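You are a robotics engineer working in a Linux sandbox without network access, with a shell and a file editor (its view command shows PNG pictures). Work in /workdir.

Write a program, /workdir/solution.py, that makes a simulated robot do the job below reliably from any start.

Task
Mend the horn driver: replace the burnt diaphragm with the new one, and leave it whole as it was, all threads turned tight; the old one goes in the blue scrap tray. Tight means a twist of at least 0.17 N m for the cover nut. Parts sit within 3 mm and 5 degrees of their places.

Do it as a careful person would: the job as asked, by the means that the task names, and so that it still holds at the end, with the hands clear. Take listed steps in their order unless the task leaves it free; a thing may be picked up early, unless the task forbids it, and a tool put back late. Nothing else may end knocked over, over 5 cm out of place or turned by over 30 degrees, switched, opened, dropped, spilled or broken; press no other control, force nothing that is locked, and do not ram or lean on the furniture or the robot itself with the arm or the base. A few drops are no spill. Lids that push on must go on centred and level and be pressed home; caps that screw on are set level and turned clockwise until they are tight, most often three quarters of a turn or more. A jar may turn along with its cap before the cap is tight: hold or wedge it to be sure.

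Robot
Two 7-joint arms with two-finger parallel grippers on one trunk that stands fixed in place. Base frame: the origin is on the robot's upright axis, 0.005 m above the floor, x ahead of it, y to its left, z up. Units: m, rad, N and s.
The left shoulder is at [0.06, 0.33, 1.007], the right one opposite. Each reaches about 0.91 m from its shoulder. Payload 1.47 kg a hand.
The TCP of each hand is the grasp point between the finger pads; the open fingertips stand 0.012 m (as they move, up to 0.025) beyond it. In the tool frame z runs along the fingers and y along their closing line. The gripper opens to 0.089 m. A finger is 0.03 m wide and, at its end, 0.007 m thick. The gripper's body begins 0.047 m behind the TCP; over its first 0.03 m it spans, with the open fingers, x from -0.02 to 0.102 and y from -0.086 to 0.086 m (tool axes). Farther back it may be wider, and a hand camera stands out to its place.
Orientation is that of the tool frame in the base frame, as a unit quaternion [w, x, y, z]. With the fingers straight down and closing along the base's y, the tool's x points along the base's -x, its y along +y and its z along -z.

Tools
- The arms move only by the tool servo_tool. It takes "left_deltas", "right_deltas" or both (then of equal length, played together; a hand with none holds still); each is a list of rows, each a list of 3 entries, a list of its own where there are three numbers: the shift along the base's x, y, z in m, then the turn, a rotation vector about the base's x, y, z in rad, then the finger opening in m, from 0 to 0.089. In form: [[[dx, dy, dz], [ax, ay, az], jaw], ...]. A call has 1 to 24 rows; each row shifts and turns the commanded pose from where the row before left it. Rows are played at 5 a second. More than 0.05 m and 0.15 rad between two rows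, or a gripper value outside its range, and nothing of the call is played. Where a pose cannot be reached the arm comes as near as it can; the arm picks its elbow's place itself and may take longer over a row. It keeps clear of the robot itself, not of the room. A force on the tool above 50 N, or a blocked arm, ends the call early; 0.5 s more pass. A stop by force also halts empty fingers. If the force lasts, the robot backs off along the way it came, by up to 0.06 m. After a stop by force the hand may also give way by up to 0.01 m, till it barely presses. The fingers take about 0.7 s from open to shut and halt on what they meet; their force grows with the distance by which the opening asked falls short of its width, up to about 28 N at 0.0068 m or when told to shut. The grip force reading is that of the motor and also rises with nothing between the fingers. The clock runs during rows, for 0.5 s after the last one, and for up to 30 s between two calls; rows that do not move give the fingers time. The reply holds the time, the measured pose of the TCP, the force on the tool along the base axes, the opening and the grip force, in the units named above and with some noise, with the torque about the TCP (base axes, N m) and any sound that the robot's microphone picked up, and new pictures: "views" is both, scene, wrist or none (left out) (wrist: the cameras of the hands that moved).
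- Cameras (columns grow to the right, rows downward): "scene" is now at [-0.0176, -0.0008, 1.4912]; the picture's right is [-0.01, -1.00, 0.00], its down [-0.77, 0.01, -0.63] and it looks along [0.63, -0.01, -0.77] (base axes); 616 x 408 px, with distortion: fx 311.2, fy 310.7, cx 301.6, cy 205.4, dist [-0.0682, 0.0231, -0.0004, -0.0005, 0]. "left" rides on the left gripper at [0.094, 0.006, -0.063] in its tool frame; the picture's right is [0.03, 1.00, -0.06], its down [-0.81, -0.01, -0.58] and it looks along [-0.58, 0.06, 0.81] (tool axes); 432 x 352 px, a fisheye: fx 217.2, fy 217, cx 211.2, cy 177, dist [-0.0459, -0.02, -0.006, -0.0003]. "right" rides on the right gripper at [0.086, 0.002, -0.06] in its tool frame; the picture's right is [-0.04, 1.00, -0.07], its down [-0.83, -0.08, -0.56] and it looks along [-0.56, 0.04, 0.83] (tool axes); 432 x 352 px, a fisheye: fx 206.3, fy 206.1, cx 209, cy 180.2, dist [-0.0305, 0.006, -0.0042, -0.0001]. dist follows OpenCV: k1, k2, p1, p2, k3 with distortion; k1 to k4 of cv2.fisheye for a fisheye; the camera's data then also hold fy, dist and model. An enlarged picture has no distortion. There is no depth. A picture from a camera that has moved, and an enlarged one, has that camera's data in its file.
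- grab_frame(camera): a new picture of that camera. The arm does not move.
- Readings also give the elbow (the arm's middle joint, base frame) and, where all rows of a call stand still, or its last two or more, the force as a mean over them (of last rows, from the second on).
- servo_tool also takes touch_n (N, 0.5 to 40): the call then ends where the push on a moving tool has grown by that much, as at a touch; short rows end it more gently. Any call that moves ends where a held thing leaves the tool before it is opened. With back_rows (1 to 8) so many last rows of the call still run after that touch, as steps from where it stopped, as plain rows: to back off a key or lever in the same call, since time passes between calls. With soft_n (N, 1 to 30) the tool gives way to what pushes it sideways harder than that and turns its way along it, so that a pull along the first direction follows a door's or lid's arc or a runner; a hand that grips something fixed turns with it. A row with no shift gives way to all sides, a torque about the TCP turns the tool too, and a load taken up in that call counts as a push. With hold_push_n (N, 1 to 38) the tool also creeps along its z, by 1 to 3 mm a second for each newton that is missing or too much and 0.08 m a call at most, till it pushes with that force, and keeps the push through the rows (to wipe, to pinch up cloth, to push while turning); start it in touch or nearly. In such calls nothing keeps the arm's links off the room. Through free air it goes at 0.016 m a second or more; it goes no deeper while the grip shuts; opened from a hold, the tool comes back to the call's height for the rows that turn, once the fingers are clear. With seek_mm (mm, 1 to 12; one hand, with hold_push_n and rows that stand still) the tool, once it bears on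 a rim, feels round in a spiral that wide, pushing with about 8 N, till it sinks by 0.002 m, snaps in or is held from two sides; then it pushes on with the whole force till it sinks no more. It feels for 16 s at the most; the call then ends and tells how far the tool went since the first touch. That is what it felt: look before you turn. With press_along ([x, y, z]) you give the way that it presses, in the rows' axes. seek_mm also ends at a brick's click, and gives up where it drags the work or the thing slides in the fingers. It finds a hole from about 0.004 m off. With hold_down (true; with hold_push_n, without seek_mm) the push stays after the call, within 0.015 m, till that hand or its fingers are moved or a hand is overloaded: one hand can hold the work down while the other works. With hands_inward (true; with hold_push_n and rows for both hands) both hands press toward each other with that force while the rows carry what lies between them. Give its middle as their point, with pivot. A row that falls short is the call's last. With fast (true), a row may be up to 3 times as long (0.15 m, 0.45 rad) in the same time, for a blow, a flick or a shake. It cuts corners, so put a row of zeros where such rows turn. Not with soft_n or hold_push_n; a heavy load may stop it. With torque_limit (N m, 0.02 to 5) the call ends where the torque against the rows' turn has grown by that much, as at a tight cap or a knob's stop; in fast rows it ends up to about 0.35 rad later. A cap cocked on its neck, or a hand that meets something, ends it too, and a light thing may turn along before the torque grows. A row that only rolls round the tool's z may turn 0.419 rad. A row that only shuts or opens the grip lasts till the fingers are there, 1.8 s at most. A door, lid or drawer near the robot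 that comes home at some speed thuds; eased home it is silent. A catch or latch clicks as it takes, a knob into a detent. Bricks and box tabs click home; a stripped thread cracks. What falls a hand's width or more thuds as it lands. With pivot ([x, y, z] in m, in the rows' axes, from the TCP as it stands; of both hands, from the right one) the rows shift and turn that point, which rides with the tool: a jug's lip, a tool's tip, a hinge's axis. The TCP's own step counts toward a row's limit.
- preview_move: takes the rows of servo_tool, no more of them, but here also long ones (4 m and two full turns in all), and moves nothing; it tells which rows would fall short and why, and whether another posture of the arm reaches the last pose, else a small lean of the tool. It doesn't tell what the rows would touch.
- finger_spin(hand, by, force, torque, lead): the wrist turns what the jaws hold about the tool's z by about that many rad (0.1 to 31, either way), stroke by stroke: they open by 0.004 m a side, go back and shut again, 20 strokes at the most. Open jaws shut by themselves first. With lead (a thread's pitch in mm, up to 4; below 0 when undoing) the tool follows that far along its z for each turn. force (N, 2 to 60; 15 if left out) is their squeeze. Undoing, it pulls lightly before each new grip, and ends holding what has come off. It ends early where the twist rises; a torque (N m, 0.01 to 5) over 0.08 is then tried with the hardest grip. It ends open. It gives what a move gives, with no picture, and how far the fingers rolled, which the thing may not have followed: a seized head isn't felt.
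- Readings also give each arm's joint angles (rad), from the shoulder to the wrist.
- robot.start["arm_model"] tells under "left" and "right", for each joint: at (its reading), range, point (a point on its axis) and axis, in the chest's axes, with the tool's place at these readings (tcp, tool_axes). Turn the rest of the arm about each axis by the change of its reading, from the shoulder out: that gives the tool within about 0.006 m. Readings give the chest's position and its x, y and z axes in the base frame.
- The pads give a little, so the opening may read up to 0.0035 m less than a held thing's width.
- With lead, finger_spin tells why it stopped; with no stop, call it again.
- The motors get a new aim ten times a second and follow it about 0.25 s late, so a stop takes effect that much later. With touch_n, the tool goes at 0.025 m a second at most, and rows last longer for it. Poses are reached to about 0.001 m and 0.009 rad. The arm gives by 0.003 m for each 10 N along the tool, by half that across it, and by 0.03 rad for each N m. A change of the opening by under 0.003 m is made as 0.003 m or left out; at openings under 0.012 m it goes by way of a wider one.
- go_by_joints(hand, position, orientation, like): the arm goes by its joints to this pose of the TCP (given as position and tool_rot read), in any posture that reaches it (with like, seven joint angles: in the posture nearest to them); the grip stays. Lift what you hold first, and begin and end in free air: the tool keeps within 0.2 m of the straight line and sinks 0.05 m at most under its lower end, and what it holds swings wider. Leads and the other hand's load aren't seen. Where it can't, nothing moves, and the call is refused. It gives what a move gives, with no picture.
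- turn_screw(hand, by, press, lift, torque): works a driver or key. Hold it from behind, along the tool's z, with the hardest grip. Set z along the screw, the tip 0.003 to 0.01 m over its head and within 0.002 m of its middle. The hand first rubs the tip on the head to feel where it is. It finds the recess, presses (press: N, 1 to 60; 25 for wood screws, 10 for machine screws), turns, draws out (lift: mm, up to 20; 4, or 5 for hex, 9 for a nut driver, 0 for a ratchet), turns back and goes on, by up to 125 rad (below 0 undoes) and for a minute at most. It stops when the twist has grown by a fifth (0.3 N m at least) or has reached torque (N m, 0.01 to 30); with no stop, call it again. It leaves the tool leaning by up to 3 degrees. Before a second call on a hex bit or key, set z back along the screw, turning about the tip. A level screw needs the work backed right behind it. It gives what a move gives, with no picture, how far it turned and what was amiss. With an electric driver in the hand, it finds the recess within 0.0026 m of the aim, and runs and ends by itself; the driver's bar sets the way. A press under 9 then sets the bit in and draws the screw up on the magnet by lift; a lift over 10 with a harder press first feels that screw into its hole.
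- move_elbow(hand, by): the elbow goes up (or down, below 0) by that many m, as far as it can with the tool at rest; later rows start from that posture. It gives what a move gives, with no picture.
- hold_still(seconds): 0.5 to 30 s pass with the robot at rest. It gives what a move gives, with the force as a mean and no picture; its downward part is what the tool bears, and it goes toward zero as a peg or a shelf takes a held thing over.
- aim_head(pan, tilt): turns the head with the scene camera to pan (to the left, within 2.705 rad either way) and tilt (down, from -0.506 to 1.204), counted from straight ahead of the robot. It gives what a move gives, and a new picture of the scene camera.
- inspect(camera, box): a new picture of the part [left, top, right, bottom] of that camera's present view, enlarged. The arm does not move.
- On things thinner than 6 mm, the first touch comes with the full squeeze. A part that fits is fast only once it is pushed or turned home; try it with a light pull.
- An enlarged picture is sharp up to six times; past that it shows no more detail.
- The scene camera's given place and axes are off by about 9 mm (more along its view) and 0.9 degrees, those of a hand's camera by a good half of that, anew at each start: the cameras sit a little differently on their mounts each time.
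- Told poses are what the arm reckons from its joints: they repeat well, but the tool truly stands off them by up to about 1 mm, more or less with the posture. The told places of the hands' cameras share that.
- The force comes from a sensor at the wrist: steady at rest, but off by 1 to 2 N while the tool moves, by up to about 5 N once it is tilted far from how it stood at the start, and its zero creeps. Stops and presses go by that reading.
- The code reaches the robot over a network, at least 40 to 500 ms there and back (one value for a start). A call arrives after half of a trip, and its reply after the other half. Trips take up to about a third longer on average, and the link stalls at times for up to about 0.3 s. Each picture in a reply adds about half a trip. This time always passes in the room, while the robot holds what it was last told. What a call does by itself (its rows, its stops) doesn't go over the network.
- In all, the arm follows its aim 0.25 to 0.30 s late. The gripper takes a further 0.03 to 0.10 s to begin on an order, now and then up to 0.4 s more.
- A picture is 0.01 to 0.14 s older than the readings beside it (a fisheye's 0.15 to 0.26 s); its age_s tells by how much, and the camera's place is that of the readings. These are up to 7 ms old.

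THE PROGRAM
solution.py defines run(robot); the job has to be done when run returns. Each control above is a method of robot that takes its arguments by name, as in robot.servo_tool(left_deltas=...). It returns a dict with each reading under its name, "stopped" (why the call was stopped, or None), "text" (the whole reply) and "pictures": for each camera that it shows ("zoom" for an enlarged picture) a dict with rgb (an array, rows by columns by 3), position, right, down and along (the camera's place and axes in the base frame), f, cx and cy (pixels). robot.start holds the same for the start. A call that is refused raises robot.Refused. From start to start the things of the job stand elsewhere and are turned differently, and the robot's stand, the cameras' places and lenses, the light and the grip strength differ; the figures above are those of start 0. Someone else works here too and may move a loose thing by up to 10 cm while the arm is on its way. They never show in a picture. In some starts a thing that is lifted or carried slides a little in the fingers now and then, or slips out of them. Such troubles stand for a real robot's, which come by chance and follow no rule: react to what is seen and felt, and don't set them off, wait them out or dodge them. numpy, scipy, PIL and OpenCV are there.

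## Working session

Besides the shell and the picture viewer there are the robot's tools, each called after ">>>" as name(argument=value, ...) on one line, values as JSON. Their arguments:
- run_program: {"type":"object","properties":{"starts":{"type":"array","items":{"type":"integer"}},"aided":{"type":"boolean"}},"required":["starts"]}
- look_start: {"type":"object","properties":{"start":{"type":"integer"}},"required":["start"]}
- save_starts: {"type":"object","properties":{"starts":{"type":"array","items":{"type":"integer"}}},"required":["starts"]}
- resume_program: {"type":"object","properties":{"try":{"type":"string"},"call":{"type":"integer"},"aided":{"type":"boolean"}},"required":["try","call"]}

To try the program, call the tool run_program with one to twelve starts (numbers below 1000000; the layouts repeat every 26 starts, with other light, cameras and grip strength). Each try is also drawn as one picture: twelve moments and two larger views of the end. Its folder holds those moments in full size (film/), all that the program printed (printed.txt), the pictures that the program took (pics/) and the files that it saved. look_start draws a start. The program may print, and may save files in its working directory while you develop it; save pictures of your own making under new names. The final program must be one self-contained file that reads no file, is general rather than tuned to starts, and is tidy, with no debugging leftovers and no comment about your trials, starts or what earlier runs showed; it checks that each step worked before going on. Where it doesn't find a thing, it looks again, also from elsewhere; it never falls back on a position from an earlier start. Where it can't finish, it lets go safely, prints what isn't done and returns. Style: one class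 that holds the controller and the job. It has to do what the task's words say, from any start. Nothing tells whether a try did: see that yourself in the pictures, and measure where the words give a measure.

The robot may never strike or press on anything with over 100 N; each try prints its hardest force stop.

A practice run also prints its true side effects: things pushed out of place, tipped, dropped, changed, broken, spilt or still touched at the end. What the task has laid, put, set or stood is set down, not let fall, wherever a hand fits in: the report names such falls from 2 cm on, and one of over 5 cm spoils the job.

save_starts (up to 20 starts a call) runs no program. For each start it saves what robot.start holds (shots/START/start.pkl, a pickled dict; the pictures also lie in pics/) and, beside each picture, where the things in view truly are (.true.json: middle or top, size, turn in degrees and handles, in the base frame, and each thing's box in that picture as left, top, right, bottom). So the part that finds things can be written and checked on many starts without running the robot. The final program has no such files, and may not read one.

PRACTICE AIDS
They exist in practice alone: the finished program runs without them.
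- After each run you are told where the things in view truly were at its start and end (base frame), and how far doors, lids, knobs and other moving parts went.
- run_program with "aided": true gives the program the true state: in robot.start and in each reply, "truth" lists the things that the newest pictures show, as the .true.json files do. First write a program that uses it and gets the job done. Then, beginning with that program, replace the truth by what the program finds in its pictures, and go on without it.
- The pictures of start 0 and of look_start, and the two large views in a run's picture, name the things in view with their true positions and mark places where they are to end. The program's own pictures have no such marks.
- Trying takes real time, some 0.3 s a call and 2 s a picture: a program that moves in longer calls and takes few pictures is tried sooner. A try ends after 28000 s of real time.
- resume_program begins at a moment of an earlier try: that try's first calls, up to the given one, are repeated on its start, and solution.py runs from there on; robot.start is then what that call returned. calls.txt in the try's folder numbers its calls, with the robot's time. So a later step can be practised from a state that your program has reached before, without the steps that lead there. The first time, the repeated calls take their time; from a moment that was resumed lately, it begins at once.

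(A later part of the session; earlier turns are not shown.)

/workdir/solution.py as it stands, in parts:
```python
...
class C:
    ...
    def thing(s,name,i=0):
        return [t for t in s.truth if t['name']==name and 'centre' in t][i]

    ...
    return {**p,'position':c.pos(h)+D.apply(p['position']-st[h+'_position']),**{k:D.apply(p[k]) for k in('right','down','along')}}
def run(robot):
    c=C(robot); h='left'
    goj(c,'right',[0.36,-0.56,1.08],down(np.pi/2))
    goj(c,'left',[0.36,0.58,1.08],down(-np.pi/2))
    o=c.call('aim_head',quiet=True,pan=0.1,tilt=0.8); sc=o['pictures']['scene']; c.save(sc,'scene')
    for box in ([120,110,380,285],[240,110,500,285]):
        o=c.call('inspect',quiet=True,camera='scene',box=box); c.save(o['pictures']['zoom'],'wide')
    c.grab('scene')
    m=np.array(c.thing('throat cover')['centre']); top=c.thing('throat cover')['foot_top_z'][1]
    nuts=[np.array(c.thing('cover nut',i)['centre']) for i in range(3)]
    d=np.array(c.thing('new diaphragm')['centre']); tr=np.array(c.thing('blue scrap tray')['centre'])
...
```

>>> run_program(starts=[1,2,3,4,5,6,7,8,9,10,11,12], aided=true)

```text
start 1: the program crashed; ended at 14 s after 6 calls; force stops 0; side effects: none; picture: runs/010_start1/film.png
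truly, at the start (base frame, m): horn driver magnet middle [0.718, 0.341, 0.791], turned -91.0 degrees; new diaphragm middle [0.756, 0.23, 0.76], turned 172.0 degrees; throat cover middle [0.717, 0.341, 0.825], turned -91.0 degrees; cover nut middle [0.77, 0.341, 0.827], turned -91.0 degrees; cover nut middle [0.692, 0.387, 0.827], turned -91.0 degrees; cover nut middle [0.691, 0.297, 0.827], turned 77.0 degrees; blue scrap tray top [0.78, 0.077, 0.757], turned -84.0 degrees
truly, at the end (base frame, m): horn driver magnet middle [0.718, 0.341, 0.791], turned -91.0 degrees; new diaphragm middle [0.756, 0.23, 0.76], turned 172.0 degrees; throat cover middle [0.717, 0.341, 0.825], turned -91.0 degrees; cover nut middle [0.77, 0.341, 0.827], turned -91.0 degrees; cover nut middle [0.692, 0.387, 0.827], turned -91.0 degrees; cover nut middle [0.691, 0.297, 0.827], turned 77.0 degrees; blue scrap tray top [0.78, 0.077, 0.757], turned -84.0 degrees
goj t 4.7 p [0.3603, -0.5599, 1.0805] F [0.2, 0.2, -0.2] M [-0.03, 0.03, 0.0] w 0.0887 g 0.0 q [-0.621, -0.339, -0.028, 2.056, -0.005, 1.426, 0.923] stop None
goj t 9.5 p [0.3596, 0.5804, 1.0802] F [0.1, -0.4, -0.3] M [0.05, 0.01, 0.0] w 0.0887 g 0.1 q [-0.661, -0.295, -0.028, 2.018, -0.01, 1.422, 0.881] stop None
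Traceback (most recent call last):
  File "solution.py", line 141, in run
    d=np.array(c.thing('new diaphragm')['centre']); tr=np.array(c.thing('blue scrap tray')['centre'])
                                                                ~~~~~~~^^^^^^^^^^^^^^^^^^^
  File "solution.py", line 97, in thing
    return [t for t in s.truth if t['name']==name and 'centre' in t][i]
           ~~~~~~~~~~~~~~~~~~~~~~~~~~~~~~~~~~~~~~~~~~~~~~~~~~~~~~~~~^^^
IndexError: list index out of range

start 2: the program crashed; ended at 10 s after 6 calls; force stops 0; side effects: none; picture: runs/010_start2/film.png
truly, at the start (base frame, m): horn driver magnet middle [0.648, 0.218, 0.792], turned -121.0 degrees; new diaphragm middle [0.598, 0.066, 0.762], turned 151.0 degrees; throat cover middle [0.647, 0.218, 0.825], turned -121.0 degrees; cover nut middle [0.691, 0.191, 0.827], turned -121.0 degrees; cover nut middle [0.649, 0.268, 0.827], turned -121.0 degrees; cover nut middle [0.603, 0.193, 0.827], turned -121.0 degrees; blue scrap tray top [0.661, -0.077, 0.759], turned -64.0 degrees; blue scrap tray middle [0.661, -0.077, 0.765], turned -64.0 degrees; spirit bottle cap middle [0.83, 0.457, 0.885], turned -68.0 degrees; steel dish middle [0.748, 0.332, 0.772], turned -108.0 degrees; brown capacitor middle [0.774, -0.037, 0.771], turned -111.0 degrees; cleaning spirit bottle middle [0.83, 0.457, 0.822], turned -68.0 degrees; supply power switch middle [0.845, 0.365, 0.816], turned to -11.0 degrees (shut -11.0, open 11.0); black capacitor middle [0.797, -0.101, 0.768], turned -27.0 degrees; green capacitor middle [0.807, -0.054, 0.765], turned -83.0 degrees; supply volts knob middle [0.853, 0.3, 0.813], turned to -135.0 degrees (shut -135.0, open 135.0)
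truly, at the end (base frame, m): horn driver magnet middle [0.648, 0.218, 0.792], turned -121.0 degrees; new diaphragm middle [0.598, 0.066, 0.762], turned 151.0 degrees; throat cover middle [0.647, 0.218, 0.825], turned -121.0 degrees; cover nut middle [0.691, 0.191, 0.827], turned -121.0 degrees; cover nut middle [0.649, 0.268, 0.827], turned -121.0 degrees; cover nut middle [0.603, 0.193, 0.827], turned -121.0 degrees; blue scrap tray top [0.661, -0.077, 0.759], turned -64.0 degrees
truly, parts that move: supply power switch turns from -11 (shut) to 11 (open) degrees: -11 at the start, -11 to -11 on the way, -11 at the end; supply volts knob turns from -135 (shut) to 135 (open) degrees: -135 at the start, -135 to -135 on the way, -135 at the end
goj t 4.8 p [0.3599, -0.5603, 1.0799] F [0.1, 0.4, -0.2] M [-0.07, 0.02, 0.01] w 0.0889 g 0.1 q [-0.625, -0.339, -0.026, 2.058, -0.007, 1.424, 0.92] stop None
goj t 7.9 p [0.3597, 0.5804, 1.0803] F [0.1, 0.6, -0.1] M [-0.07, 0.0, -0.01] w 0.0889 g 0.1 q [-0.686, -0.297, -0.009, 2.021, -0.002, 1.419, 0.871] stop None
Traceback (most recent call last):
  File "solution.py", line 141, in run
    d=np.array(c.thing('new diaphragm')['centre']); tr=np.array(c.thing('blue scrap tray')['centre'])
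                                                                ~~~~~~~^^^^^^^^^^^^^^^^^^^
  File "solution.py", line 97, in thing
    return [t for t in s.truth if t['name']==name and 'centre' in t][i]
           ~~~~~~~~~~~~~~~~~~~~~~~~~~~~~~~~~~~~~~~~~~~~~~~~~~~~~~~~~^^^
IndexError: list index out of range

start 3: the program crashed; ended at 12 s after 6 calls; force stops 0; side effects: none; picture: runs/010_start3/film.png
truly, at the start (base frame, m): horn driver magnet middle [0.605, 0.109, 0.794], turned -84.0 degrees; new diaphragm middle [0.602, -0.171, 0.763], turned 151.0 degrees; throat cover middle [0.605, 0.109, 0.828], turned -84.0 degrees; cover nut middle [0.657, 0.114, 0.829], turned -84.0 degrees; cover nut middle [0.575, 0.151, 0.831], turned 3.0 degrees; cover nut middle [0.584, 0.061, 0.83], turned -110.0 degrees; blue scrap tray top [0.706, -0.103, 0.759], turned -155.0 degrees; blue scrap tray middle [0.706, -0.103, 0.766], turned -155.0 degrees
truly, at the end (base frame, m): horn driver magnet middle [0.605, 0.109, 0.794], turned -84.0 degrees; new diaphragm middle [0.602, -0.171, 0.763], turned 151.0 degrees; throat cover middle [0.605, 0.109, 0.828], turned -84.0 degrees; cover nut middle [0.657, 0.114, 0.829], turned -84.0 degrees; cover nut middle [0.575, 0.151, 0.831], turned 3.0 degrees; cover nut middle [0.584, 0.061, 0.83], turned -110.0 degrees; blue scrap tray top [0.706, -0.103, 0.759], turned -155.0 degrees
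goj t 4.8 p [0.3594, -0.5604, 1.0798] F [-0.4, 0.2, 0.1] M [-0.02, -0.05, 0.0] w 0.0888 g 0.1 q [-0.63, -0.34, -0.021, 2.059, -0.007, 1.422, 0.923] stop None
goj t 9.7 p [0.3601, 0.5803, 1.0802] F [0.0, 0.0, 0.1] M [0.0, -0.01, 0.01] w 0.0888 g 0.0 q [-0.661, -0.297, -0.028, 2.019, -0.01, 1.419, 0.885] stop None
Traceback (most recent call last):
  File "solution.py", line 141, in run
    d=np.array(c.thing('new diaphragm')['centre']); tr=np.array(c.thing('blue scrap tray')['centre'])
                                                                ~~~~~~~^^^^^^^^^^^^^^^^^^^
  File "solution.py", line 97, in thing
    return [t for t in s.truth if t['name']==name and 'centre' in t][i]
           ~~~~~~~~~~~~~~~~~~~~~~~~~~~~~~~~~~~~~~~~~~~~~~~~~~~~~~~~~^^^
IndexError: list index out of range

start 4: the program crashed; ended at 13 s after 6 calls; force stops 0; side effects: none; picture: runs/010_start4/film.png
truly, at the start (base frame, m): horn driver magnet middle [0.652, 0.103, 0.809], turned -103.0 degrees; new diaphragm middle [0.58, 0.021, 0.777], turned -4.0 degrees; throat cover middle [0.652, 0.104, 0.844], turned -103.0 degrees; cover nut middle [0.704, 0.092, 0.847], turned 139.0 degrees; cover nut middle [0.636, 0.155, 0.847], turned 138.0 degrees; cover nut middle [0.615, 0.064, 0.846], turned -103.0 degrees; blue scrap tray top [0.718, -0.094, 0.773], turned -98.0 degrees
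truly, at the end (base frame, m): horn driver magnet middle [0.652, 0.103, 0.809], turned -103.0 degrees; new diaphragm middle [0.58, 0.021, 0.777], turned -4.0 degrees; throat cover middle [0.652, 0.104, 0.844], turned -103.0 degrees; cover nut middle [0.704, 0.092, 0.847], turned 139.0 degrees; cover nut middle [0.636, 0.155, 0.847], turned 138.0 degrees; cover nut middle [0.615, 0.064, 0.846], turned -103.0 degrees; blue scrap tray top [0.718, -0.094, 0.773], turned -98.0 degrees
goj t 4.7 p [0.3602, -0.5602, 1.0801] F [-0.2, 0.0, 0.2] M [0.0, -0.03, 0.0] w 0.0887 g 0.1 q [-0.637, -0.34, -0.016, 2.059, -0.002, 1.422, 0.916] stop None
goj t 9.4 p [0.3599, 0.58, 1.0798] F [-0.2, -0.1, 0.2] M [0.02, -0.03, 0.0] w 0.0887 g 0.0 q [-0.672, -0.3, -0.019, 2.025, -0.005, 1.415, 0.887] stop None
Traceback (most recent call last):
  File "solution.py", line 141, in run
    d=np.array(c.thing('new diaphragm')['centre']); tr=np.array(c.thing('blue scrap tray')['centre'])
                                                                ~~~~~~~^^^^^^^^^^^^^^^^^^^
  File "solution.py", line 97, in thing
    return [t for t in s.truth if t['name']==name and 'centre' in t][i]
           ~~~~~~~~~~~~~~~~~~~~~~~~~~~~~~~~~~~~~~~~~~~~~~~~~~~~~~~~~^^^
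IndexError: list index out of range

start 5: the program crashed; ended at 13 s after 6 calls; force stops 0; side effects: none; picture: runs/010_start5/film.png
truly, at the start (base frame, m): horn driver magnet middle [0.659, 0.04, 0.798], turned -78.0 degrees; new diaphragm middle [0.645, -0.096, 0.767], turned 175.0 degrees; throat cover middle [0.659, 0.04, 0.832], turned -78.0 degrees; cover nut middle [0.709, 0.051, 0.834], turned 94.0 degrees; cover nut middle [0.625, 0.078, 0.835], turned 158.0 degrees; cover nut middle [0.643, -0.009, 0.833], turned 19.0 degrees; blue scrap tray top [0.61, -0.234, 0.764], turned -82.0 degrees; blue scrap tray middle [0.61, -0.234, 0.771], turned -82.0 degrees; green capacitor middle [0.702, -0.235, 0.77], turned -45.0 degrees; brown capacitor middle [0.758, -0.189, 0.776], turned -88.0 degrees; black capacitor middle [0.742, -0.294, 0.773], turned -132.0 degrees
truly, at the end (base frame, m): horn driver magnet middle [0.659, 0.04, 0.798], turned -78.0 degrees; new diaphragm middle [0.645, -0.096, 0.767], turned 175.0 degrees; throat cover middle [0.659, 0.04, 0.832], turned -78.0 degrees; cover nut middle [0.709, 0.051, 0.834], turned 94.0 degrees; cover nut middle [0.625, 0.078, 0.835], turned 158.0 degrees; cover nut middle [0.643, -0.009, 0.833], turned 19.0 degrees; blue scrap tray top [0.61, -0.234, 0.764], turned -82.0 degrees
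goj t 4.8 p [0.3596, -0.5604, 1.0796] F [-0.3, -0.5, 0.3] M [0.07, -0.05, -0.01] w 0.0888 g 0.0 q [-0.634, -0.342, -0.019, 2.061, -0.003, 1.421, 0.918] stop None
goj t 9.7 p [0.3598, 0.5803, 1.0804] F [-0.3, 0.0, -0.2] M [0.0, -0.04, 0.0] w 0.0888 g 0.0 q [-0.658, -0.3, -0.03, 2.025, -0.01, 1.414, 0.887] stop None
Traceback (most recent call last):
  File "solution.py", line 141, in run
    d=np.array(c.thing('new diaphragm')['centre']); tr=np.array(c.thing('blue scrap tray')['centre'])
                                                                ~~~~~~~^^^^^^^^^^^^^^^^^^^
  File "solution.py", line 97, in thing
    return [t for t in s.truth if t['name']==name and 'centre' in t][i]
           ~~~~~~~~~~~~~~~~~~~~~~~~~~~~~~~~~~~~~~~~~~~~~~~~~~~~~~~~~^^^
IndexError: list index out of range

start 6: the program crashed; ended at 12 s after 6 calls; force stops 0; side effects: none; picture: runs/010_start6/film.png
truly, at the start (base frame, m): horn driver magnet middle [0.657, 0.377, 0.793], turned -88.0 degrees; new diaphragm middle [0.63, 0.176, 0.762], turned -56.0 degrees; throat cover middle [0.657, 0.377, 0.826], turned -88.0 degrees; cover nut middle [0.708, 0.379, 0.828], turned 56.0 degrees; cover nut middle [0.63, 0.42, 0.827], turned -88.0 degrees; cover nut middle [0.633, 0.332, 0.828], turned 115.0 degrees; blue scrap tray top [0.756, 0.069, 0.759], turned -93.0 degrees
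truly, at the end (base frame, m): horn driver magnet middle [0.657, 0.377, 0.793], turned -88.0 degrees; new diaphragm middle [0.63, 0.176, 0.762], turned -56.0 degrees; throat cover middle [0.657, 0.377, 0.826], turned -88.0 degrees; cover nut middle [0.708, 0.379, 0.828], turned 56.0 degrees; cover nut middle [0.63, 0.42, 0.827], turned -88.0 degrees; cover nut middle [0.633, 0.332, 0.828], turned 115.0 degrees; blue scrap tray top [0.756, 0.069, 0.759], turned -93.0 degrees
goj t 4.6 p [0.3599, -0.5603, 1.0798] F [0.4, 0.2, -0.2] M [-0.02, 0.06, 0.0] w 0.0888 g 0.0 q [-0.632, -0.337, -0.019, 2.054, -0.005, 1.426, 0.923] stop None
goj t 7.6 p [0.3607, 0.5795, 1.0799] F [0.3, 0.1, 0.0] M [-0.04, 0.04, 0.0] w 0.0888 g 0.0 q [-0.682, -0.298, -0.007, 2.023, -0.003, 1.415, 0.88] stop None
Traceback (most recent call last):
  File "solution.py", line 141, in run
    d=np.array(c.thing('new diaphragm')['centre']); tr=np.array(c.thing('blue scrap tray')['centre'])
                                                                ~~~~~~~^^^^^^^^^^^^^^^^^^^
  File "solution.py", line 97, in thing
    return [t for t in s.truth if t['name']==name and 'centre' in t][i]
           ~~~~~~~~~~~~~~~~~~~~~~~~~~~~~~~~~~~~~~~~~~~~~~~~~~~~~~~~~^^^
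IndexError: list index out of range

start 7: the program crashed; ended at 13 s after 6 calls; force stops 0; side effects: none; picture: runs/010_start7/film.png
truly, at the start (base frame, m): horn driver magnet middle [0.673, 0.178, 0.791], turned -140.0 degrees; new diaphragm middle [0.614, -0.095, 0.759], turned -84.0 degrees; throat cover middle [0.673, 0.179, 0.825], turned -140.0 degrees; cover nut middle [0.707, 0.138, 0.827], turned -110.0 degrees; cover nut middle [0.691, 0.227, 0.826], turned -140.0 degrees; cover nut middle [0.622, 0.169, 0.827], turned 167.0 degrees; blue scrap tray top [0.747, 0.019, 0.756], turned 108.0 degrees
truly, at the end (base frame, m): horn driver magnet middle [0.673, 0.178, 0.791], turned -140.0 degrees; new diaphragm middle [0.614, -0.095, 0.759], turned -84.0 degrees; throat cover middle [0.673, 0.179, 0.825], turned -140.0 degrees; cover nut middle [0.707, 0.138, 0.827], turned -110.0 degrees; cover nut middle [0.691, 0.227, 0.826], turned -140.0 degrees; cover nut middle [0.622, 0.169, 0.827], turned 167.0 degrees; blue scrap tray top [0.747, 0.019, 0.756], turned 108.0 degrees
goj t 4.7 p [0.3596, -0.5599, 1.08] F [0.1, 0.4, -0.1] M [-0.05, 0.01, 0.0] w 0.0889 g 0.1 q [-0.616, -0.34, -0.033, 2.059, -0.009, 1.422, 0.927] stop None
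goj t 9.7 p [0.3604, 0.5802, 1.08] F [0.0, -0.1, -0.3] M [0.01, -0.01, 0.0] w 0.0889 g 0.1 q [-0.667, -0.3, -0.023, 2.026, -0.007, 1.412, 0.881] stop None
Traceback (most recent call last):
  File "solution.py", line 141, in run
    d=np.array(c.thing('new diaphragm')['centre']); tr=np.array(c.thing('blue scrap tray')['centre'])
                                                                ~~~~~~~^^^^^^^^^^^^^^^^^^^
  File "solution.py", line 97, in thing
    return [t for t in s.truth if t['name']==name and 'centre' in t][i]
           ~~~~~~~~~~~~~~~~~~~~~~~~~~~~~~~~~~~~~~~~~~~~~~~~~~~~~~~~~^^^
IndexError: list index out of range

start 8: the program crashed; ended at 14 s after 6 calls; force stops 0; side effects: none; picture: runs/010_start8/film.png
truly, at the start (base frame, m): horn driver magnet middle [0.694, 0.128, 0.8], turned -36.0 degrees; new diaphragm middle [0.621, -0.083, 0.768], turned -44.0 degrees; throat cover middle [0.694, 0.128, 0.834], turned -36.0 degrees; cover nut middle [0.724, 0.171, 0.836], turned 66.0 degrees; cover nut middle [0.642, 0.134, 0.836], turned -36.0 degrees; cover nut middle [0.716, 0.081, 0.836], turned 57.0 degrees; blue scrap tray top [0.74, -0.114, 0.765], turned -89.0 degrees; steel dish middle [0.796, 0.367, 0.78], turned -49.0 degrees; blue scrap tray middle [0.74, -0.114, 0.772], turned -89.0 degrees; spirit bottle cap middle [0.856, 0.515, 0.891], turned -61.0 degrees
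truly, at the end (base frame, m): horn driver magnet middle [0.694, 0.128, 0.8], turned -36.0 degrees; new diaphragm middle [0.621, -0.083, 0.768], turned -44.0 degrees; throat cover middle [0.694, 0.128, 0.834], turned -36.0 degrees; cover nut middle [0.724, 0.171, 0.836], turned 66.0 degrees; cover nut middle [0.642, 0.134, 0.836], turned -36.0 degrees; cover nut middle [0.716, 0.081, 0.836], turned 57.0 degrees; blue scrap tray top [0.74, -0.114, 0.765], turned -89.0 degrees
goj t 4.9 p [0.3598, -0.56, 1.0798] F [-0.4, 0.3, 0.2] M [-0.05, -0.05, -0.01] w 0.0888 g 0.1 q [-0.602, -0.337, -0.044, 2.056, -0.014, 1.428, 0.93] stop None
goj t 9.9 p [0.3594, 0.5798, 1.0802] F [-0.1, 0.0, -0.1] M [0.02, -0.01, 0.01] w 0.0888 g 0.1 q [-0.675, -0.298, -0.016, 2.023, -0.007, 1.419, 0.883] stop None
Traceback (most recent call last):
  File "solution.py", line 141, in run
    d=np.array(c.thing('new diaphragm')['centre']); tr=np.array(c.thing('blue scrap tray')['centre'])
                                                                ~~~~~~~^^^^^^^^^^^^^^^^^^^
  File "solution.py", line 97, in thing
    return [t for t in s.truth if t['name']==name and 'centre' in t][i]
           ~~~~~~~~~~~~~~~~~~~~~~~~~~~~~~~~~~~~~~~~~~~~~~~~~~~~~~~~~^^^
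IndexError: list index out of range

start 9: the program crashed; ended at 12 s after 6 calls; force stops 0; side effects: none; picture: runs/010_start9/film.png
truly, at the start (base frame, m): horn driver magnet middle [0.675, 0.228, 0.804], turned -49.0 degrees; new diaphragm middle [0.621, 0.011, 0.773], turned 100.0 degrees; throat cover middle [0.674, 0.228, 0.837], turned -49.0 degrees; cover nut middle [0.713, 0.262, 0.839], turned -170.0 degrees; cover nut middle [0.626, 0.244, 0.839], turned -141.0 degrees; cover nut middle [0.685, 0.177, 0.84], turned -55.0 degrees; blue scrap tray top [0.672, -0.151, 0.77], turned -87.0 degrees; blue scrap tray middle [0.672, -0.151, 0.777], turned -87.0 degrees; green capacitor middle [0.771, -0.13, 0.775], turned -102.0 degrees; insulating tape middle [0.813, 0.026, 0.775], turned -51.0 degrees; brown capacitor middle [0.84, -0.07, 0.781], turned -123.0 degrees; black capacitor middle [0.833, -0.132, 0.778], turned -117.0 degrees
truly, at the end (base frame, m): horn driver magnet middle [0.675, 0.228, 0.804], turned -49.0 degrees; new diaphragm middle [0.621, 0.011, 0.773], turned 100.0 degrees; throat cover middle [0.674, 0.228, 0.837], turned -49.0 degrees; cover nut middle [0.713, 0.262, 0.839], turned -170.0 degrees; cover nut middle [0.626, 0.244, 0.839], turned -141.0 degrees; cover nut middle [0.685, 0.177, 0.84], turned -55.0 degrees; blue scrap tray top [0.672, -0.151, 0.77], turned -87.0 degrees; black motorbike key middle [0.556, -0.782, 0.769], turned -161.0 degrees
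goj t 4.7 p [0.3598, -0.5602, 1.0796] F [-0.2, 0.1, 0.3] M [-0.01, -0.03, 0.0] w 0.0887 g 0.2 q [-0.613, -0.342, -0.035, 2.063, -0.012, 1.417, 0.929] stop None
goj t 9.2 p [0.3601, 0.5803, 1.0799] F [-0.1, 0.1, 0.1] M [-0.01, -0.02, 0.0] w 0.0887 g 0.0 q [-0.674, -0.297, -0.019, 2.021, -0.005, 1.417, 0.883] stop None
Traceback (most recent call last):
  File "solution.py", line 141, in run
    d=np.array(c.thing('new diaphragm')['centre']); tr=np.array(c.thing('blue scrap tray')['centre'])
                                                                ~~~~~~~^^^^^^^^^^^^^^^^^^^
  File "solution.py", line 97, in thing
    return [t for t in s.truth if t['name']==name and 'centre' in t][i]
           ~~~~~~~~~~~~~~~~~~~~~~~~~~~~~~~~~~~~~~~~~~~~~~~~~~~~~~~~~^^^
IndexError: list index out of range

start 10: the program crashed; ended at 11 s after 6 calls; force stops 0; side effects: none; picture: runs/010_start10/film.png
truly, at the start (base frame, m): horn driver magnet middle [0.711, 0.058, 0.792], turned -96.0 degrees; new diaphragm middle [0.627, -0.153, 0.761], turned -9.0 degrees; throat cover middle [0.711, 0.058, 0.826], turned -96.0 degrees; cover nut middle [0.763, 0.052, 0.828], turned -4.0 degrees; cover nut middle [0.69, 0.105, 0.828], turned -35.0 degrees; cover nut middle [0.68, 0.016, 0.827], turned -96.0 degrees; blue scrap tray top [0.59, -0.293, 0.757], turned -66.0 degrees; blue scrap tray middle [0.59, -0.293, 0.764], turned -66.0 degrees; brown capacitor middle [0.722, -0.284, 0.769], turned -111.0 degrees
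truly, at the end (base frame, m): horn driver magnet middle [0.711, 0.058, 0.792], turned -96.0 degrees; new diaphragm middle [0.627, -0.153, 0.761], turned -9.0 degrees; throat cover middle [0.711, 0.058, 0.826], turned -96.0 degrees; cover nut middle [0.763, 0.052, 0.828], turned -4.0 degrees; cover nut middle [0.69, 0.105, 0.828], turned -35.0 degrees; cover nut middle [0.68, 0.016, 0.827], turned -96.0 degrees; blue scrap tray top [0.59, -0.293, 0.757], turned -66.0 degrees
goj t 4.5 p [0.3599, -0.56, 1.0794] F [0.0, 0.1, 0.2] M [-0.01, 0.0, 0.0] w 0.0887 g 0.0 q [-0.637, -0.34, -0.016, 2.061, -0.003, 1.421, 0.922] stop None
goj t 9.0 p [0.36, 0.5803, 1.08] F [0.1, 0.3, 0.1] M [-0.04, 0.03, 0.0] w 0.0887 g 0.1 q [-0.649, -0.298, -0.037, 2.023, -0.014, 1.415, 0.89] stop None
Traceback (most recent call last):
  File "solution.py", line 141, in run
    d=np.array(c.thing('new diaphragm')['centre']); tr=np.array(c.thing('blue scrap tray')['centre'])
                                                                ~~~~~~~^^^^^^^^^^^^^^^^^^^
  File "solution.py", line 97, in thing
    return [t for t in s.truth if t['name']==name and 'centre' in t][i]
           ~~~~~~~~~~~~~~~~~~~~~~~~~~~~~~~~~~~~~~~~~~~~~~~~~~~~~~~~~^^^
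IndexError: list index out of range

start 11: the program crashed; ended at 10 s after 6 calls; force stops 0; side effects: none; picture: runs/010_start11/film.png
truly, at the start (base frame, m): horn driver magnet middle [0.628, 0.26, 0.803], turned -41.0 degrees; new diaphragm middle [0.73, -0.055, 0.771], turned 40.0 degrees; throat cover middle [0.628, 0.26, 0.838], turned -41.0 degrees; cover nut middle [0.663, 0.3, 0.839], turned -41.0 degrees; cover nut middle [0.576, 0.27, 0.839], turned 45.0 degrees; cover nut middle [0.645, 0.21, 0.841], turned 59.0 degrees; blue scrap tray top [0.626, -0.09, 0.768], turned 19.0 degrees; blue scrap tray middle [0.626, -0.09, 0.774], turned 19.0 degrees; spirit bottle cap middle [0.778, 0.459, 0.894], turned -64.0 degrees; steel dish middle [0.743, 0.349, 0.783], turned -68.0 degrees; cleaning spirit bottle middle [0.778, 0.459, 0.831], turned -64.0 degrees; insulating tape middle [0.775, 0.071, 0.773], turned -79.0 degrees; brown capacitor middle [0.797, -0.043, 0.78], turned -105.0 degrees; green capacitor middle [0.779, -0.123, 0.774], turned -57.0 degrees
truly, at the end (base frame, m): horn driver magnet middle [0.628, 0.26, 0.803], turned -41.0 degrees; new diaphragm middle [0.73, -0.055, 0.771], turned 40.0 degrees; throat cover middle [0.628, 0.26, 0.838], turned -41.0 degrees; cover nut middle [0.663, 0.3, 0.839], turned -41.0 degrees; cover nut middle [0.576, 0.27, 0.839], turned 45.0 degrees; cover nut middle [0.645, 0.21, 0.841], turned 59.0 degrees; blue scrap tray top [0.626, -0.09, 0.768], turned 19.0 degrees
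goj t 4.6 p [0.3592, -0.5602, 1.08] F [0.1, -0.1, 0.1] M [0.0, 0.01, 0.0] w 0.0888 g 0.1 q [-0.63, -0.342, -0.021, 2.061, -0.007, 1.422, 0.925] stop None
goj t 7.5 p [0.36, 0.58, 1.0798] F [-0.2, 0.1, 0.0] M [-0.02, -0.03, 0.0] w 0.0888 g 0.1 q [-0.682, -0.295, -0.012, 2.019, 0.0, 1.421, 0.876] stop None
Traceback (most recent call last):
  File "solution.py", line 141, in run
    d=np.array(c.thing('new diaphragm')['centre']); tr=np.array(c.thing('blue scrap tray')['centre'])
                                                                ~~~~~~~^^^^^^^^^^^^^^^^^^^
  File "solution.py", line 97, in thing
    return [t for t in s.truth if t['name']==name and 'centre' in t][i]
           ~~~~~~~~~~~~~~~~~~~~~~~~~~~~~~~~~~~~~~~~~~~~~~~~~~~~~~~~~^^^
IndexError: list index out of range

start 12: the program crashed; ended at 11 s after 6 calls; force stops 0; side effects: none; picture: runs/010_start12/film.png
truly, at the start (base frame, m): horn driver magnet middle [0.602, 0.329, 0.806], turned -124.0 degrees; new diaphragm middle [0.633, 0.128, 0.774], turned -37.0 degrees; throat cover middle [0.602, 0.33, 0.84], turned -124.0 degrees; cover nut middle [0.645, 0.3, 0.841], turned -124.0 degrees; cover nut middle [0.606, 0.382, 0.841], turned -124.0 degrees; cover nut middle [0.555, 0.306, 0.842], turned 30.0 degrees; blue scrap tray top [0.743, 0.032, 0.771], turned 136.0 degrees; blue scrap tray middle [0.743, 0.032, 0.778], turned 136.0 degrees
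truly, at the end (base frame, m): horn driver magnet middle [0.602, 0.329, 0.806], turned -124.0 degrees; new diaphragm middle [0.633, 0.128, 0.774], turned -37.0 degrees; throat cover middle [0.602, 0.33, 0.84], turned -124.0 degrees; cover nut middle [0.645, 0.3, 0.841], turned -124.0 degrees; cover nut middle [0.606, 0.382, 0.841], turned -124.0 degrees; cover nut middle [0.555, 0.306, 0.842], turned 30.0 degrees; blue scrap tray top [0.743, 0.032, 0.771], turned 136.0 degrees
goj t 4.6 p [0.3596, -0.5606, 1.0798] F [0.0, -0.1, -0.1] M [0.01, 0.01, 0.0] w 0.0888 g 0.1 q [-0.613, -0.339, -0.035, 2.058, -0.012, 1.424, 0.932] stop None
goj t 7.5 p [0.3607, 0.58, 1.0798] F [0.1, 0.2, -0.2] M [-0.03, 0.01, 0.0] w 0.0888 g 0.0 q [-0.684, -0.297, -0.009, 2.021, 0.0, 1.419, 0.878] stop None
Traceback (most recent call last):
  File "solution.py", line 141, in run
    d=np.array(c.thing('new diaphragm')['centre']); tr=np.array(c.thing('blue scrap tray')['centre'])
                                                                ~~~~~~~^^^^^^^^^^^^^^^^^^^
  File "solution.py", line 97, in thing
    return [t for t in s.truth if t['name']==name and 'centre' in t][i]
           ~~~~~~~~~~~~~~~~~~~~~~~~~~~~~~~~~~~~~~~~~~~~~~~~~~~~~~~~~^^^
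IndexError: list index out of range
```

```bash
cd /workdir; ls runs
```

```text
002_start1
003_start0
004_start0
005_start0
006_start0
007_start0
008_start0
009_start0
010_start1
010_start10
010_start11
010_start12
010_start2
010_start3
010_start4
010_start5
010_start6
010_start7
010_start8
010_start9
```

```bash
cd /workdir; python3 - <<'E'
s=open('solution.py').read()
s=s.replace("tr=np.array(c.thing('blue scrap tray')['centre'])","tr=np.array([t['top'] for t in c.truth if 'top' in t and 'tray' in t['name']][0])")
s=s.replace("def run(robot):\n","def run(robot):\n    import sys; sys.stdout=open('log.txt','w',buffering=1)\n")
open('solution.py','w').write(s)
E
```

```text
(no output)
```

>>> run_program(starts=[1,4,5,7,10,11,28,38], aided=true)

```text
start 1: the program ran to its end; ended at 75 s after 38 calls; force stops 0; side effects: none; picture: runs/011_start1/film.png
truly, at the start (base frame, m): horn driver magnet middle [0.718, 0.341, 0.791], turned -91.0 degrees; new diaphragm middle [0.756, 0.23, 0.76], turned 172.0 degrees; throat cover middle [0.717, 0.341, 0.825], turned -91.0 degrees; cover nut middle [0.77, 0.341, 0.827], turned -91.0 degrees; cover nut middle [0.692, 0.387, 0.827], turned -91.0 degrees; cover nut middle [0.691, 0.297, 0.827], turned 77.0 degrees; blue scrap tray top [0.78, 0.077, 0.757], turned -84.0 degrees
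truly, at the end (base frame, m): horn driver magnet middle [0.702, 0.342, 0.791], turned -89.0 degrees; new diaphragm middle [0.756, 0.23, 0.76], turned 172.0 degrees; throat cover middle [0.702, 0.342, 0.825], turned -89.0 degrees; cover nut middle [0.755, 0.344, 0.827], turned -89.0 degrees; cover nut middle [0.675, 0.387, 0.827], turned -89.0 degrees; cover nut middle [0.677, 0.296, 0.827], turned 79.0 degrees; blue scrap tray top [0.78, 0.077, 0.757], turned -84.0 degrees; blue scrap tray middle [0.78, 0.077, 0.764], turned -84.0 degrees; green capacitor middle [0.869, 0.066, 0.763], turned -116.0 degrees; insulating tape middle [0.871, 0.204, 0.762], turned -124.0 degrees; black capacitor middle [0.876, -0.034, 0.765], turned -108.0 degrees; brown capacitor middle [0.938, 0.01, 0.767], turned -119.0 degrees; blue memory stick middle [0.874, 0.284, 0.756], turned -13.0 degrees; bare loudspeaker middle [0.988, 0.092, 0.775], turned -69.0 degrees; green nine-volt battery middle [0.96, -0.048, 0.777], turned -77.0 degrees; blue nine-volt battery middle [0.966, -0.097, 0.777], turned -83.0 degrees
truly, parts that move: supply volts knob turns from -135 (shut) to 135 (open) degrees: -135 at the start, -135 to -135 on the way, -135 at the end; supply power switch turns from -11 (shut) to 11 (open) degrees: -11 at the start, -11 to -11 on the way, -11 at the end

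start 4: the program ran to its end; ended at 78 s after 39 calls; force stops 0; side effects: none; picture: runs/011_start4/film.png
truly, at the start (base frame, m): horn driver magnet middle [0.652, 0.103, 0.809], turned -103.0 degrees; new diaphragm middle [0.58, 0.021, 0.777], turned -4.0 degrees; throat cover middle [0.652, 0.104, 0.844], turned -103.0 degrees; cover nut middle [0.704, 0.092, 0.847], turned 139.0 degrees; cover nut middle [0.636, 0.155, 0.847], turned 138.0 degrees; cover nut middle [0.615, 0.064, 0.846], turned -103.0 degrees; blue scrap tray top [0.718, -0.094, 0.773], turned -98.0 degrees
truly, at the end (base frame, m): horn driver magnet middle [0.637, 0.102, 0.809], turned -111.0 degrees; new diaphragm middle [0.58, 0.021, 0.777], turned -4.0 degrees; throat cover middle [0.637, 0.103, 0.844], turned -111.0 degrees; cover nut middle [0.687, 0.082, 0.847], turned 131.0 degrees; cover nut middle [0.629, 0.155, 0.847], turned 130.0 degrees; cover nut middle [0.595, 0.068, 0.846], turned -110.0 degrees; blue scrap tray top [0.718, -0.094, 0.773], turned -98.0 degrees; blue scrap tray middle [0.718, -0.094, 0.78], turned -98.0 degrees; brown capacitor middle [0.791, -0.157, 0.785], turned -99.0 degrees; black capacitor middle [0.776, -0.208, 0.782], turned -74.0 degrees; bare loudspeaker middle [0.863, -0.109, 0.793], turned -77.0 degrees; green capacitor middle [0.83, -0.2, 0.78], turned -93.0 degrees; insulating tape middle [0.86, 0.0, 0.779], turned -105.0 degrees; blue memory stick middle [0.807, 0.068, 0.774], turned 159.0 degrees; smoked glass fuse middle [0.742, -0.282, 0.773], turned -40.0 degrees; green nine-volt battery middle [0.849, -0.259, 0.794], turned -105.0 degrees
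truly, parts that move: supply volts knob turns from -135 (shut) to 135 (open) degrees: -135 at the start, -135 to -135 on the way, -135 at the end; supply power switch turns from -11 (shut) to 11 (open) degrees: -11 at the start, -11 to -11 on the way, -11 at the end

start 5: the program ran to its end; ended at 76 s after 39 calls; force stops 0; side effects: none; picture: runs/011_start5/film.png
truly, at the start (base frame, m): horn driver magnet middle [0.659, 0.04, 0.798], turned -78.0 degrees; new diaphragm middle [0.645, -0.096, 0.767], turned 175.0 degrees; throat cover middle [0.659, 0.04, 0.832], turned -78.0 degrees; cover nut middle [0.709, 0.051, 0.834], turned 94.0 degrees; cover nut middle [0.625, 0.078, 0.835], turned 158.0 degrees; cover nut middle [0.643, -0.009, 0.833], turned 19.0 degrees; blue scrap tray top [0.61, -0.234, 0.764], turned -82.0 degrees; blue scrap tray middle [0.61, -0.234, 0.771], turned -82.0 degrees; green capacitor middle [0.702, -0.235, 0.77], turned -45.0 degrees; brown capacitor middle [0.758, -0.189, 0.776], turned -88.0 degrees; black capacitor middle [0.742, -0.294, 0.773], turned -132.0 degrees
truly, at the end (base frame, m): horn driver magnet middle [0.643, 0.043, 0.798], turned -80.0 degrees; new diaphragm middle [0.645, -0.096, 0.767], turned 175.0 degrees; throat cover middle [0.642, 0.043, 0.832], turned -80.0 degrees; cover nut middle [0.694, 0.052, 0.834], turned 92.0 degrees; cover nut middle [0.61, 0.082, 0.835], turned 156.0 degrees; cover nut middle [0.626, -0.006, 0.833], turned 17.0 degrees; blue scrap tray top [0.61, -0.234, 0.764], turned -82.0 degrees; blue scrap tray middle [0.61, -0.234, 0.771], turned -82.0 degrees; green capacitor middle [0.702, -0.235, 0.77], turned -45.0 degrees; black capacitor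 middle [0.742, -0.294, 0.773], turned -132.0 degrees; brown capacitor middle [0.758, -0.189, 0.776], turned -88.0 degrees; smoked glass fuse middle [0.701, -0.359, 0.763], turned -47.0 degrees; green nine-volt battery middle [0.796, -0.316, 0.784], turned -88.0 degrees; clear glass fuse middle [0.691, -0.415, 0.763], turned -50.0 degrees; blue nine-volt battery middle [0.778, -0.41, 0.784], turned -65.0 degrees; bare loudspeaker middle [0.871, -0.211, 0.782], turned -94.0 degrees

start 7: the program ran to its end; ended at 86 s after 40 calls; force stops 0; side effects: none; picture: runs/011_start7/film.png
truly, at the start (base frame, m): horn driver magnet middle [0.673, 0.178, 0.791], turned -140.0 degrees; new diaphragm middle [0.614, -0.095, 0.759], turned -84.0 degrees; throat cover middle [0.673, 0.179, 0.825], turned -140.0 degrees; cover nut middle [0.707, 0.138, 0.827], turned -110.0 degrees; cover nut middle [0.691, 0.227, 0.826], turned -140.0 degrees; cover nut middle [0.622, 0.169, 0.827], turned 167.0 degrees; blue scrap tray top [0.747, 0.019, 0.756], turned 108.0 degrees
truly, at the end (base frame, m): horn driver magnet middle [0.656, 0.18, 0.791], turned -139.0 degrees; new diaphragm middle [0.614, -0.095, 0.759], turned -84.0 degrees; throat cover middle [0.655, 0.181, 0.825], turned -139.0 degrees; cover nut middle [0.69, 0.141, 0.827], turned -109.0 degrees; cover nut middle [0.673, 0.23, 0.826], turned -140.0 degrees; cover nut middle [0.605, 0.17, 0.827], turned 168.0 degrees; blue scrap tray top [0.747, 0.019, 0.756], turned 108.0 degrees; blue scrap tray middle [0.747, 0.019, 0.763], turned 108.0 degrees; black capacitor middle [0.806, -0.064, 0.764], turned -106.0 degrees; green capacitor middle [0.799, -0.104, 0.762], turned -130.0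 degrees; brown capacitor middle [0.871, -0.046, 0.769], turned -66.0 degrees; blue memory stick middle [0.843, 0.2, 0.756], turned -20.0 degrees; insulating tape middle [0.913, 0.129, 0.761], turned -94.0 degrees; green nine-volt battery middle [0.894, -0.098, 0.776], turned -31.0 degrees; bare loudspeaker middle [0.942, 0.025, 0.775], turned -77.0 degrees; red fan lead middle [0.934, 0.23, 0.755]
truly, parts that move: supply volts knob turns from -135 (shut) to 135 (open) degrees: -135 at the start, -135 to -135 on the way, -135 at the end; supply power switch turns from -11 (shut) to 11 (open) degrees: -11 at the start, -11 to -11 on the way, -11 at the end; red iron switch turns from -11 (shut) to 11 (open) degrees: -11 at the start, -11 to -11 on the way, -11 at the end

start 10: the program ran to its end; ended at 68 s after 39 calls; force stops 0; side effects: none; picture: runs/011_start10/film.png
truly, at the start (base frame, m): horn driver magnet middle [0.711, 0.058, 0.792], turned -96.0 degrees; new diaphragm middle [0.627, -0.153, 0.761], turned -9.0 degrees; throat cover middle [0.711, 0.058, 0.826], turned -96.0 degrees; cover nut middle [0.763, 0.052, 0.828], turned -4.0 degrees; cover nut middle [0.69, 0.105, 0.828], turned -35.0 degrees; cover nut middle [0.68, 0.016, 0.827], turned -96.0 degrees; blue scrap tray top [0.59, -0.293, 0.757], turned -66.0 degrees; blue scrap tray middle [0.59, -0.293, 0.764], turned -66.0 degrees; brown capacitor middle [0.722, -0.284, 0.769], turned -111.0 degrees
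truly, at the end (base frame, m): horn driver magnet middle [0.69, 0.063, 0.792], turned -96.0 degrees; new diaphragm middle [0.627, -0.153, 0.761], turned -9.0 degrees; throat cover middle [0.69, 0.063, 0.826], turned -96.0 degrees; cover nut middle [0.742, 0.057, 0.828], turned -4.0 degrees; cover nut middle [0.669, 0.11, 0.828], turned -35.0 degrees; cover nut middle [0.66, 0.021, 0.827], turned -95.0 degrees; blue scrap tray top [0.59, -0.293, 0.757], turned -66.0 degrees; blue scrap tray middle [0.59, -0.293, 0.764], turned -66.0 degrees; brown capacitor middle [0.722, -0.284, 0.769], turned -111.0 degrees; green capacitor middle [0.712, -0.351, 0.763], turned -48.0 degrees; black capacitor middle [0.728, -0.396, 0.766], turned -79.0 degrees; green nine-volt battery middle [0.787, -0.37, 0.778], turned -56.0 degrees; smoked glass fuse middle [0.742, -0.45, 0.757], turned -72.0 degrees; clear glass fuse middle [0.731, -0.494, 0.757], turned -92.0 degrees; bare loudspeaker middle [0.855, -0.315, 0.776], turned -80.0 degrees; blue nine-volt battery middle [0.78, -0.484, 0.778], turned -102.0 degrees
truly, parts that move: supply power switch turns from -11 (shut) to 11 (open) degrees: -11 at the start, -11 to -11 on the way, -11 at the end; supply volts knob turns from -135 (shut) to 135 (open) degrees: -135 at the start, -135 to -135 on the way, -135 at the end

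start 11: the program ran to its end; ended at 67 s after 39 calls; force stops 0; side effects: none; picture: runs/011_start11/film.png
truly, at the start (base frame, m): horn driver magnet middle [0.628, 0.26, 0.803], turned -41.0 degrees; new diaphragm middle [0.73, -0.055, 0.771], turned 40.0 degrees; throat cover middle [0.628, 0.26, 0.838], turned -41.0 degrees; cover nut middle [0.663, 0.3, 0.839], turned -41.0 degrees; cover nut middle [0.576, 0.27, 0.839], turned 45.0 degrees; cover nut middle [0.645, 0.21, 0.841], turned 59.0 degrees; blue scrap tray top [0.626, -0.09, 0.768], turned 19.0 degrees; blue scrap tray middle [0.626, -0.09, 0.774], turned 19.0 degrees; spirit bottle cap middle [0.778, 0.459, 0.894], turned -64.0 degrees; steel dish middle [0.743, 0.349, 0.783], turned -68.0 degrees; cleaning spirit bottle middle [0.778, 0.459, 0.831], turned -64.0 degrees; insulating tape middle [0.775, 0.071, 0.773], turned -79.0 degrees; brown capacitor middle [0.797, -0.043, 0.78], turned -105.0 degrees; green capacitor middle [0.779, -0.123, 0.774], turned -57.0 degrees
truly, at the end (base frame, m): horn driver magnet middle [0.611, 0.262, 0.803], turned -39.0 degrees; new diaphragm middle [0.73, -0.055, 0.771], turned 40.0 degrees; throat cover middle [0.611, 0.262, 0.838], turned -40.0 degrees; cover nut middle [0.645, 0.303, 0.839], turned -40.0 degrees; cover nut middle [0.559, 0.27, 0.839], turned 47.0 degrees; cover nut middle [0.63, 0.213, 0.841], turned 61.0 degrees; blue scrap tray top [0.626, -0.09, 0.768], turned 19.0 degrees; blue scrap tray middle [0.626, -0.09, 0.774], turned 19.0 degrees; green capacitor middle [0.779, -0.123, 0.774], turned -57.0 degrees; brown capacitor middle [0.797, -0.043, 0.78], turned -105.0 degrees; insulating tape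 middle [0.775, 0.071, 0.773], turned -79.0 degrees; black capacitor middle [0.871, -0.124, 0.777], turned -91.0 degrees; blue nine-volt battery middle [0.897, -0.225, 0.788], turned -82.0 degrees; blue memory stick middle [0.798, 0.154, 0.768], turned 168.0 degrees; bare loudspeaker middle [0.938, -0.046, 0.787], turned -106.0 degrees; loose potentiometer middle [0.922, 0.11, 0.775], turned -97.0 degrees
truly, parts that move: supply power switch turns from -11 (shut) to 11 (open) degrees: -11 at the start, -11 to -11 on the way, -11 at the end; supply volts knob turns from -135 (shut) to 135 (open) degrees: -135 at the start, -135 to -135 on the way, -135 at the end

start 28: the program ran to its end; ended at 80 s after 39 calls; force stops 0; side effects: none; picture: runs/011_start28/film.png
truly, at the start (base frame, m): horn driver magnet middle [0.648, 0.218, 0.792], turned -121.0 degrees; new diaphragm middle [0.598, 0.066, 0.762], turned 151.0 degrees; throat cover middle [0.647, 0.218, 0.825], turned -121.0 degrees; cover nut middle [0.691, 0.191, 0.827], turned -121.0 degrees; cover nut middle [0.649, 0.268, 0.827], turned -121.0 degrees; cover nut middle [0.603, 0.193, 0.827], turned -121.0 degrees; blue scrap tray top [0.661, -0.077, 0.759], turned -64.0 degrees; blue scrap tray middle [0.661, -0.077, 0.765], turned -64.0 degrees; brown capacitor middle [0.774, -0.037, 0.771], turned -111.0 degrees
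truly, at the end (base frame, m): horn driver magnet middle [0.63, 0.219, 0.792], turned -123.0 degrees; new diaphragm middle [0.598, 0.066, 0.762], turned 151.0 degrees; throat cover middle [0.63, 0.22, 0.825], turned -123.0 degrees; cover nut middle [0.672, 0.192, 0.827], turned -123.0 degrees; cover nut middle [0.632, 0.27, 0.827], turned -123.0 degrees; cover nut middle [0.585, 0.196, 0.827], turned -123.0 degrees; blue scrap tray top [0.661, -0.077, 0.759], turned -64.0 degrees; blue scrap tray middle [0.661, -0.077, 0.765], turned -64.0 degrees; brown capacitor middle [0.774, -0.037, 0.771], turned -111.0 degrees; black capacitor middle [0.797, -0.101, 0.768], turned -27.0 degrees; green capacitor middle [0.807, -0.054, 0.765], turned -83.0 degrees; smoked glass fuse middle [0.836, -0.164, 0.758], turned -25.0 degrees; green nine-volt battery middle [0.871, -0.112, 0.779], turned -85.0 degrees; clear glass fuse middle [0.825, -0.203, 0.758], turned -73.0 degrees; insulating tape middle [0.806, 0.105, 0.765], turned -75.0 degrees; bare loudspeaker middle [0.888, 0.014, 0.777], turned -92.0 degrees
truly, parts that move: supply volts knob turns from -135 (shut) to 135 (open) degrees: -135 at the start, -135 to -135 on the way, -135 at the end; supply power switch turns from -11 (shut) to 11 (open) degrees: -11 at the start, -11 to -11 on the way, -11 at the end; red iron switch turns from -11 (shut) to 11 (open) degrees: -11 at the start, -11 to -11 on the way, -11 at the end

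start 38: the program ran to its end; ended at 58 s after 38 calls; force stops 0; side effects: none; picture: runs/011_start38/film.png
truly, at the start (base frame, m): horn driver magnet middle [0.602, 0.329, 0.806], turned -124.0 degrees; new diaphragm middle [0.633, 0.128, 0.774], turned -37.0 degrees; throat cover middle [0.602, 0.329, 0.84], turned -124.0 degrees; cover nut middle [0.646, 0.3, 0.841], turned -124.0 degrees; cover nut middle [0.606, 0.381, 0.841], turned -124.0 degrees; cover nut middle [0.555, 0.306, 0.842], turned 30.0 degrees; blue scrap tray top [0.743, 0.032, 0.771], turned 136.0 degrees; steel dish middle [0.761, 0.503, 0.785], turned -23.0 degrees
truly, at the end (base frame, m): horn driver magnet middle [0.588, 0.329, 0.806], turned -126.0 degrees; new diaphragm middle [0.633, 0.128, 0.774], turned -37.0 degrees; throat cover middle [0.587, 0.329, 0.84], turned -126.0 degrees; cover nut middle [0.63, 0.298, 0.841], turned -126.0 degrees; cover nut middle [0.593, 0.381, 0.841], turned -126.0 degrees; cover nut middle [0.54, 0.308, 0.842], turned 28.0 degrees; blue scrap tray top [0.743, 0.032, 0.771], turned 136.0 degrees; blue scrap tray middle [0.743, 0.032, 0.778], turned 136.0 degrees; brown capacitor middle [0.841, 0.06, 0.784], turned -70.0 degrees; black capacitor middle [0.896, -0.036, 0.78], turned -27.0 degrees; green nine-volt battery middle [0.919, 0.01, 0.791], turned -77.0 degrees; bare loudspeaker middle [0.943, 0.13, 0.79], turned 76.0 degrees; blue memory stick middle [0.795, 0.288, 0.771], turned 175.0 degrees; insulating tape middle [0.866, 0.259, 0.776], turned -106.0 degrees; blue nine-volt battery middle [0.941, -0.075, 0.791], turned -75.0 degrees; loose potentiometer middle [0.936, 0.273, 0.78], turned 3.0 degrees
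truly, parts that move: supply volts knob turns from -135 (shut) to 135 (open) degrees: -135 at the start, -135 to -135 on the way, -135 at the end; supply power switch turns from -11 (shut) to 11 (open) degrees: -11 at the start, -11 to -11 on the way, -11 at the end
```

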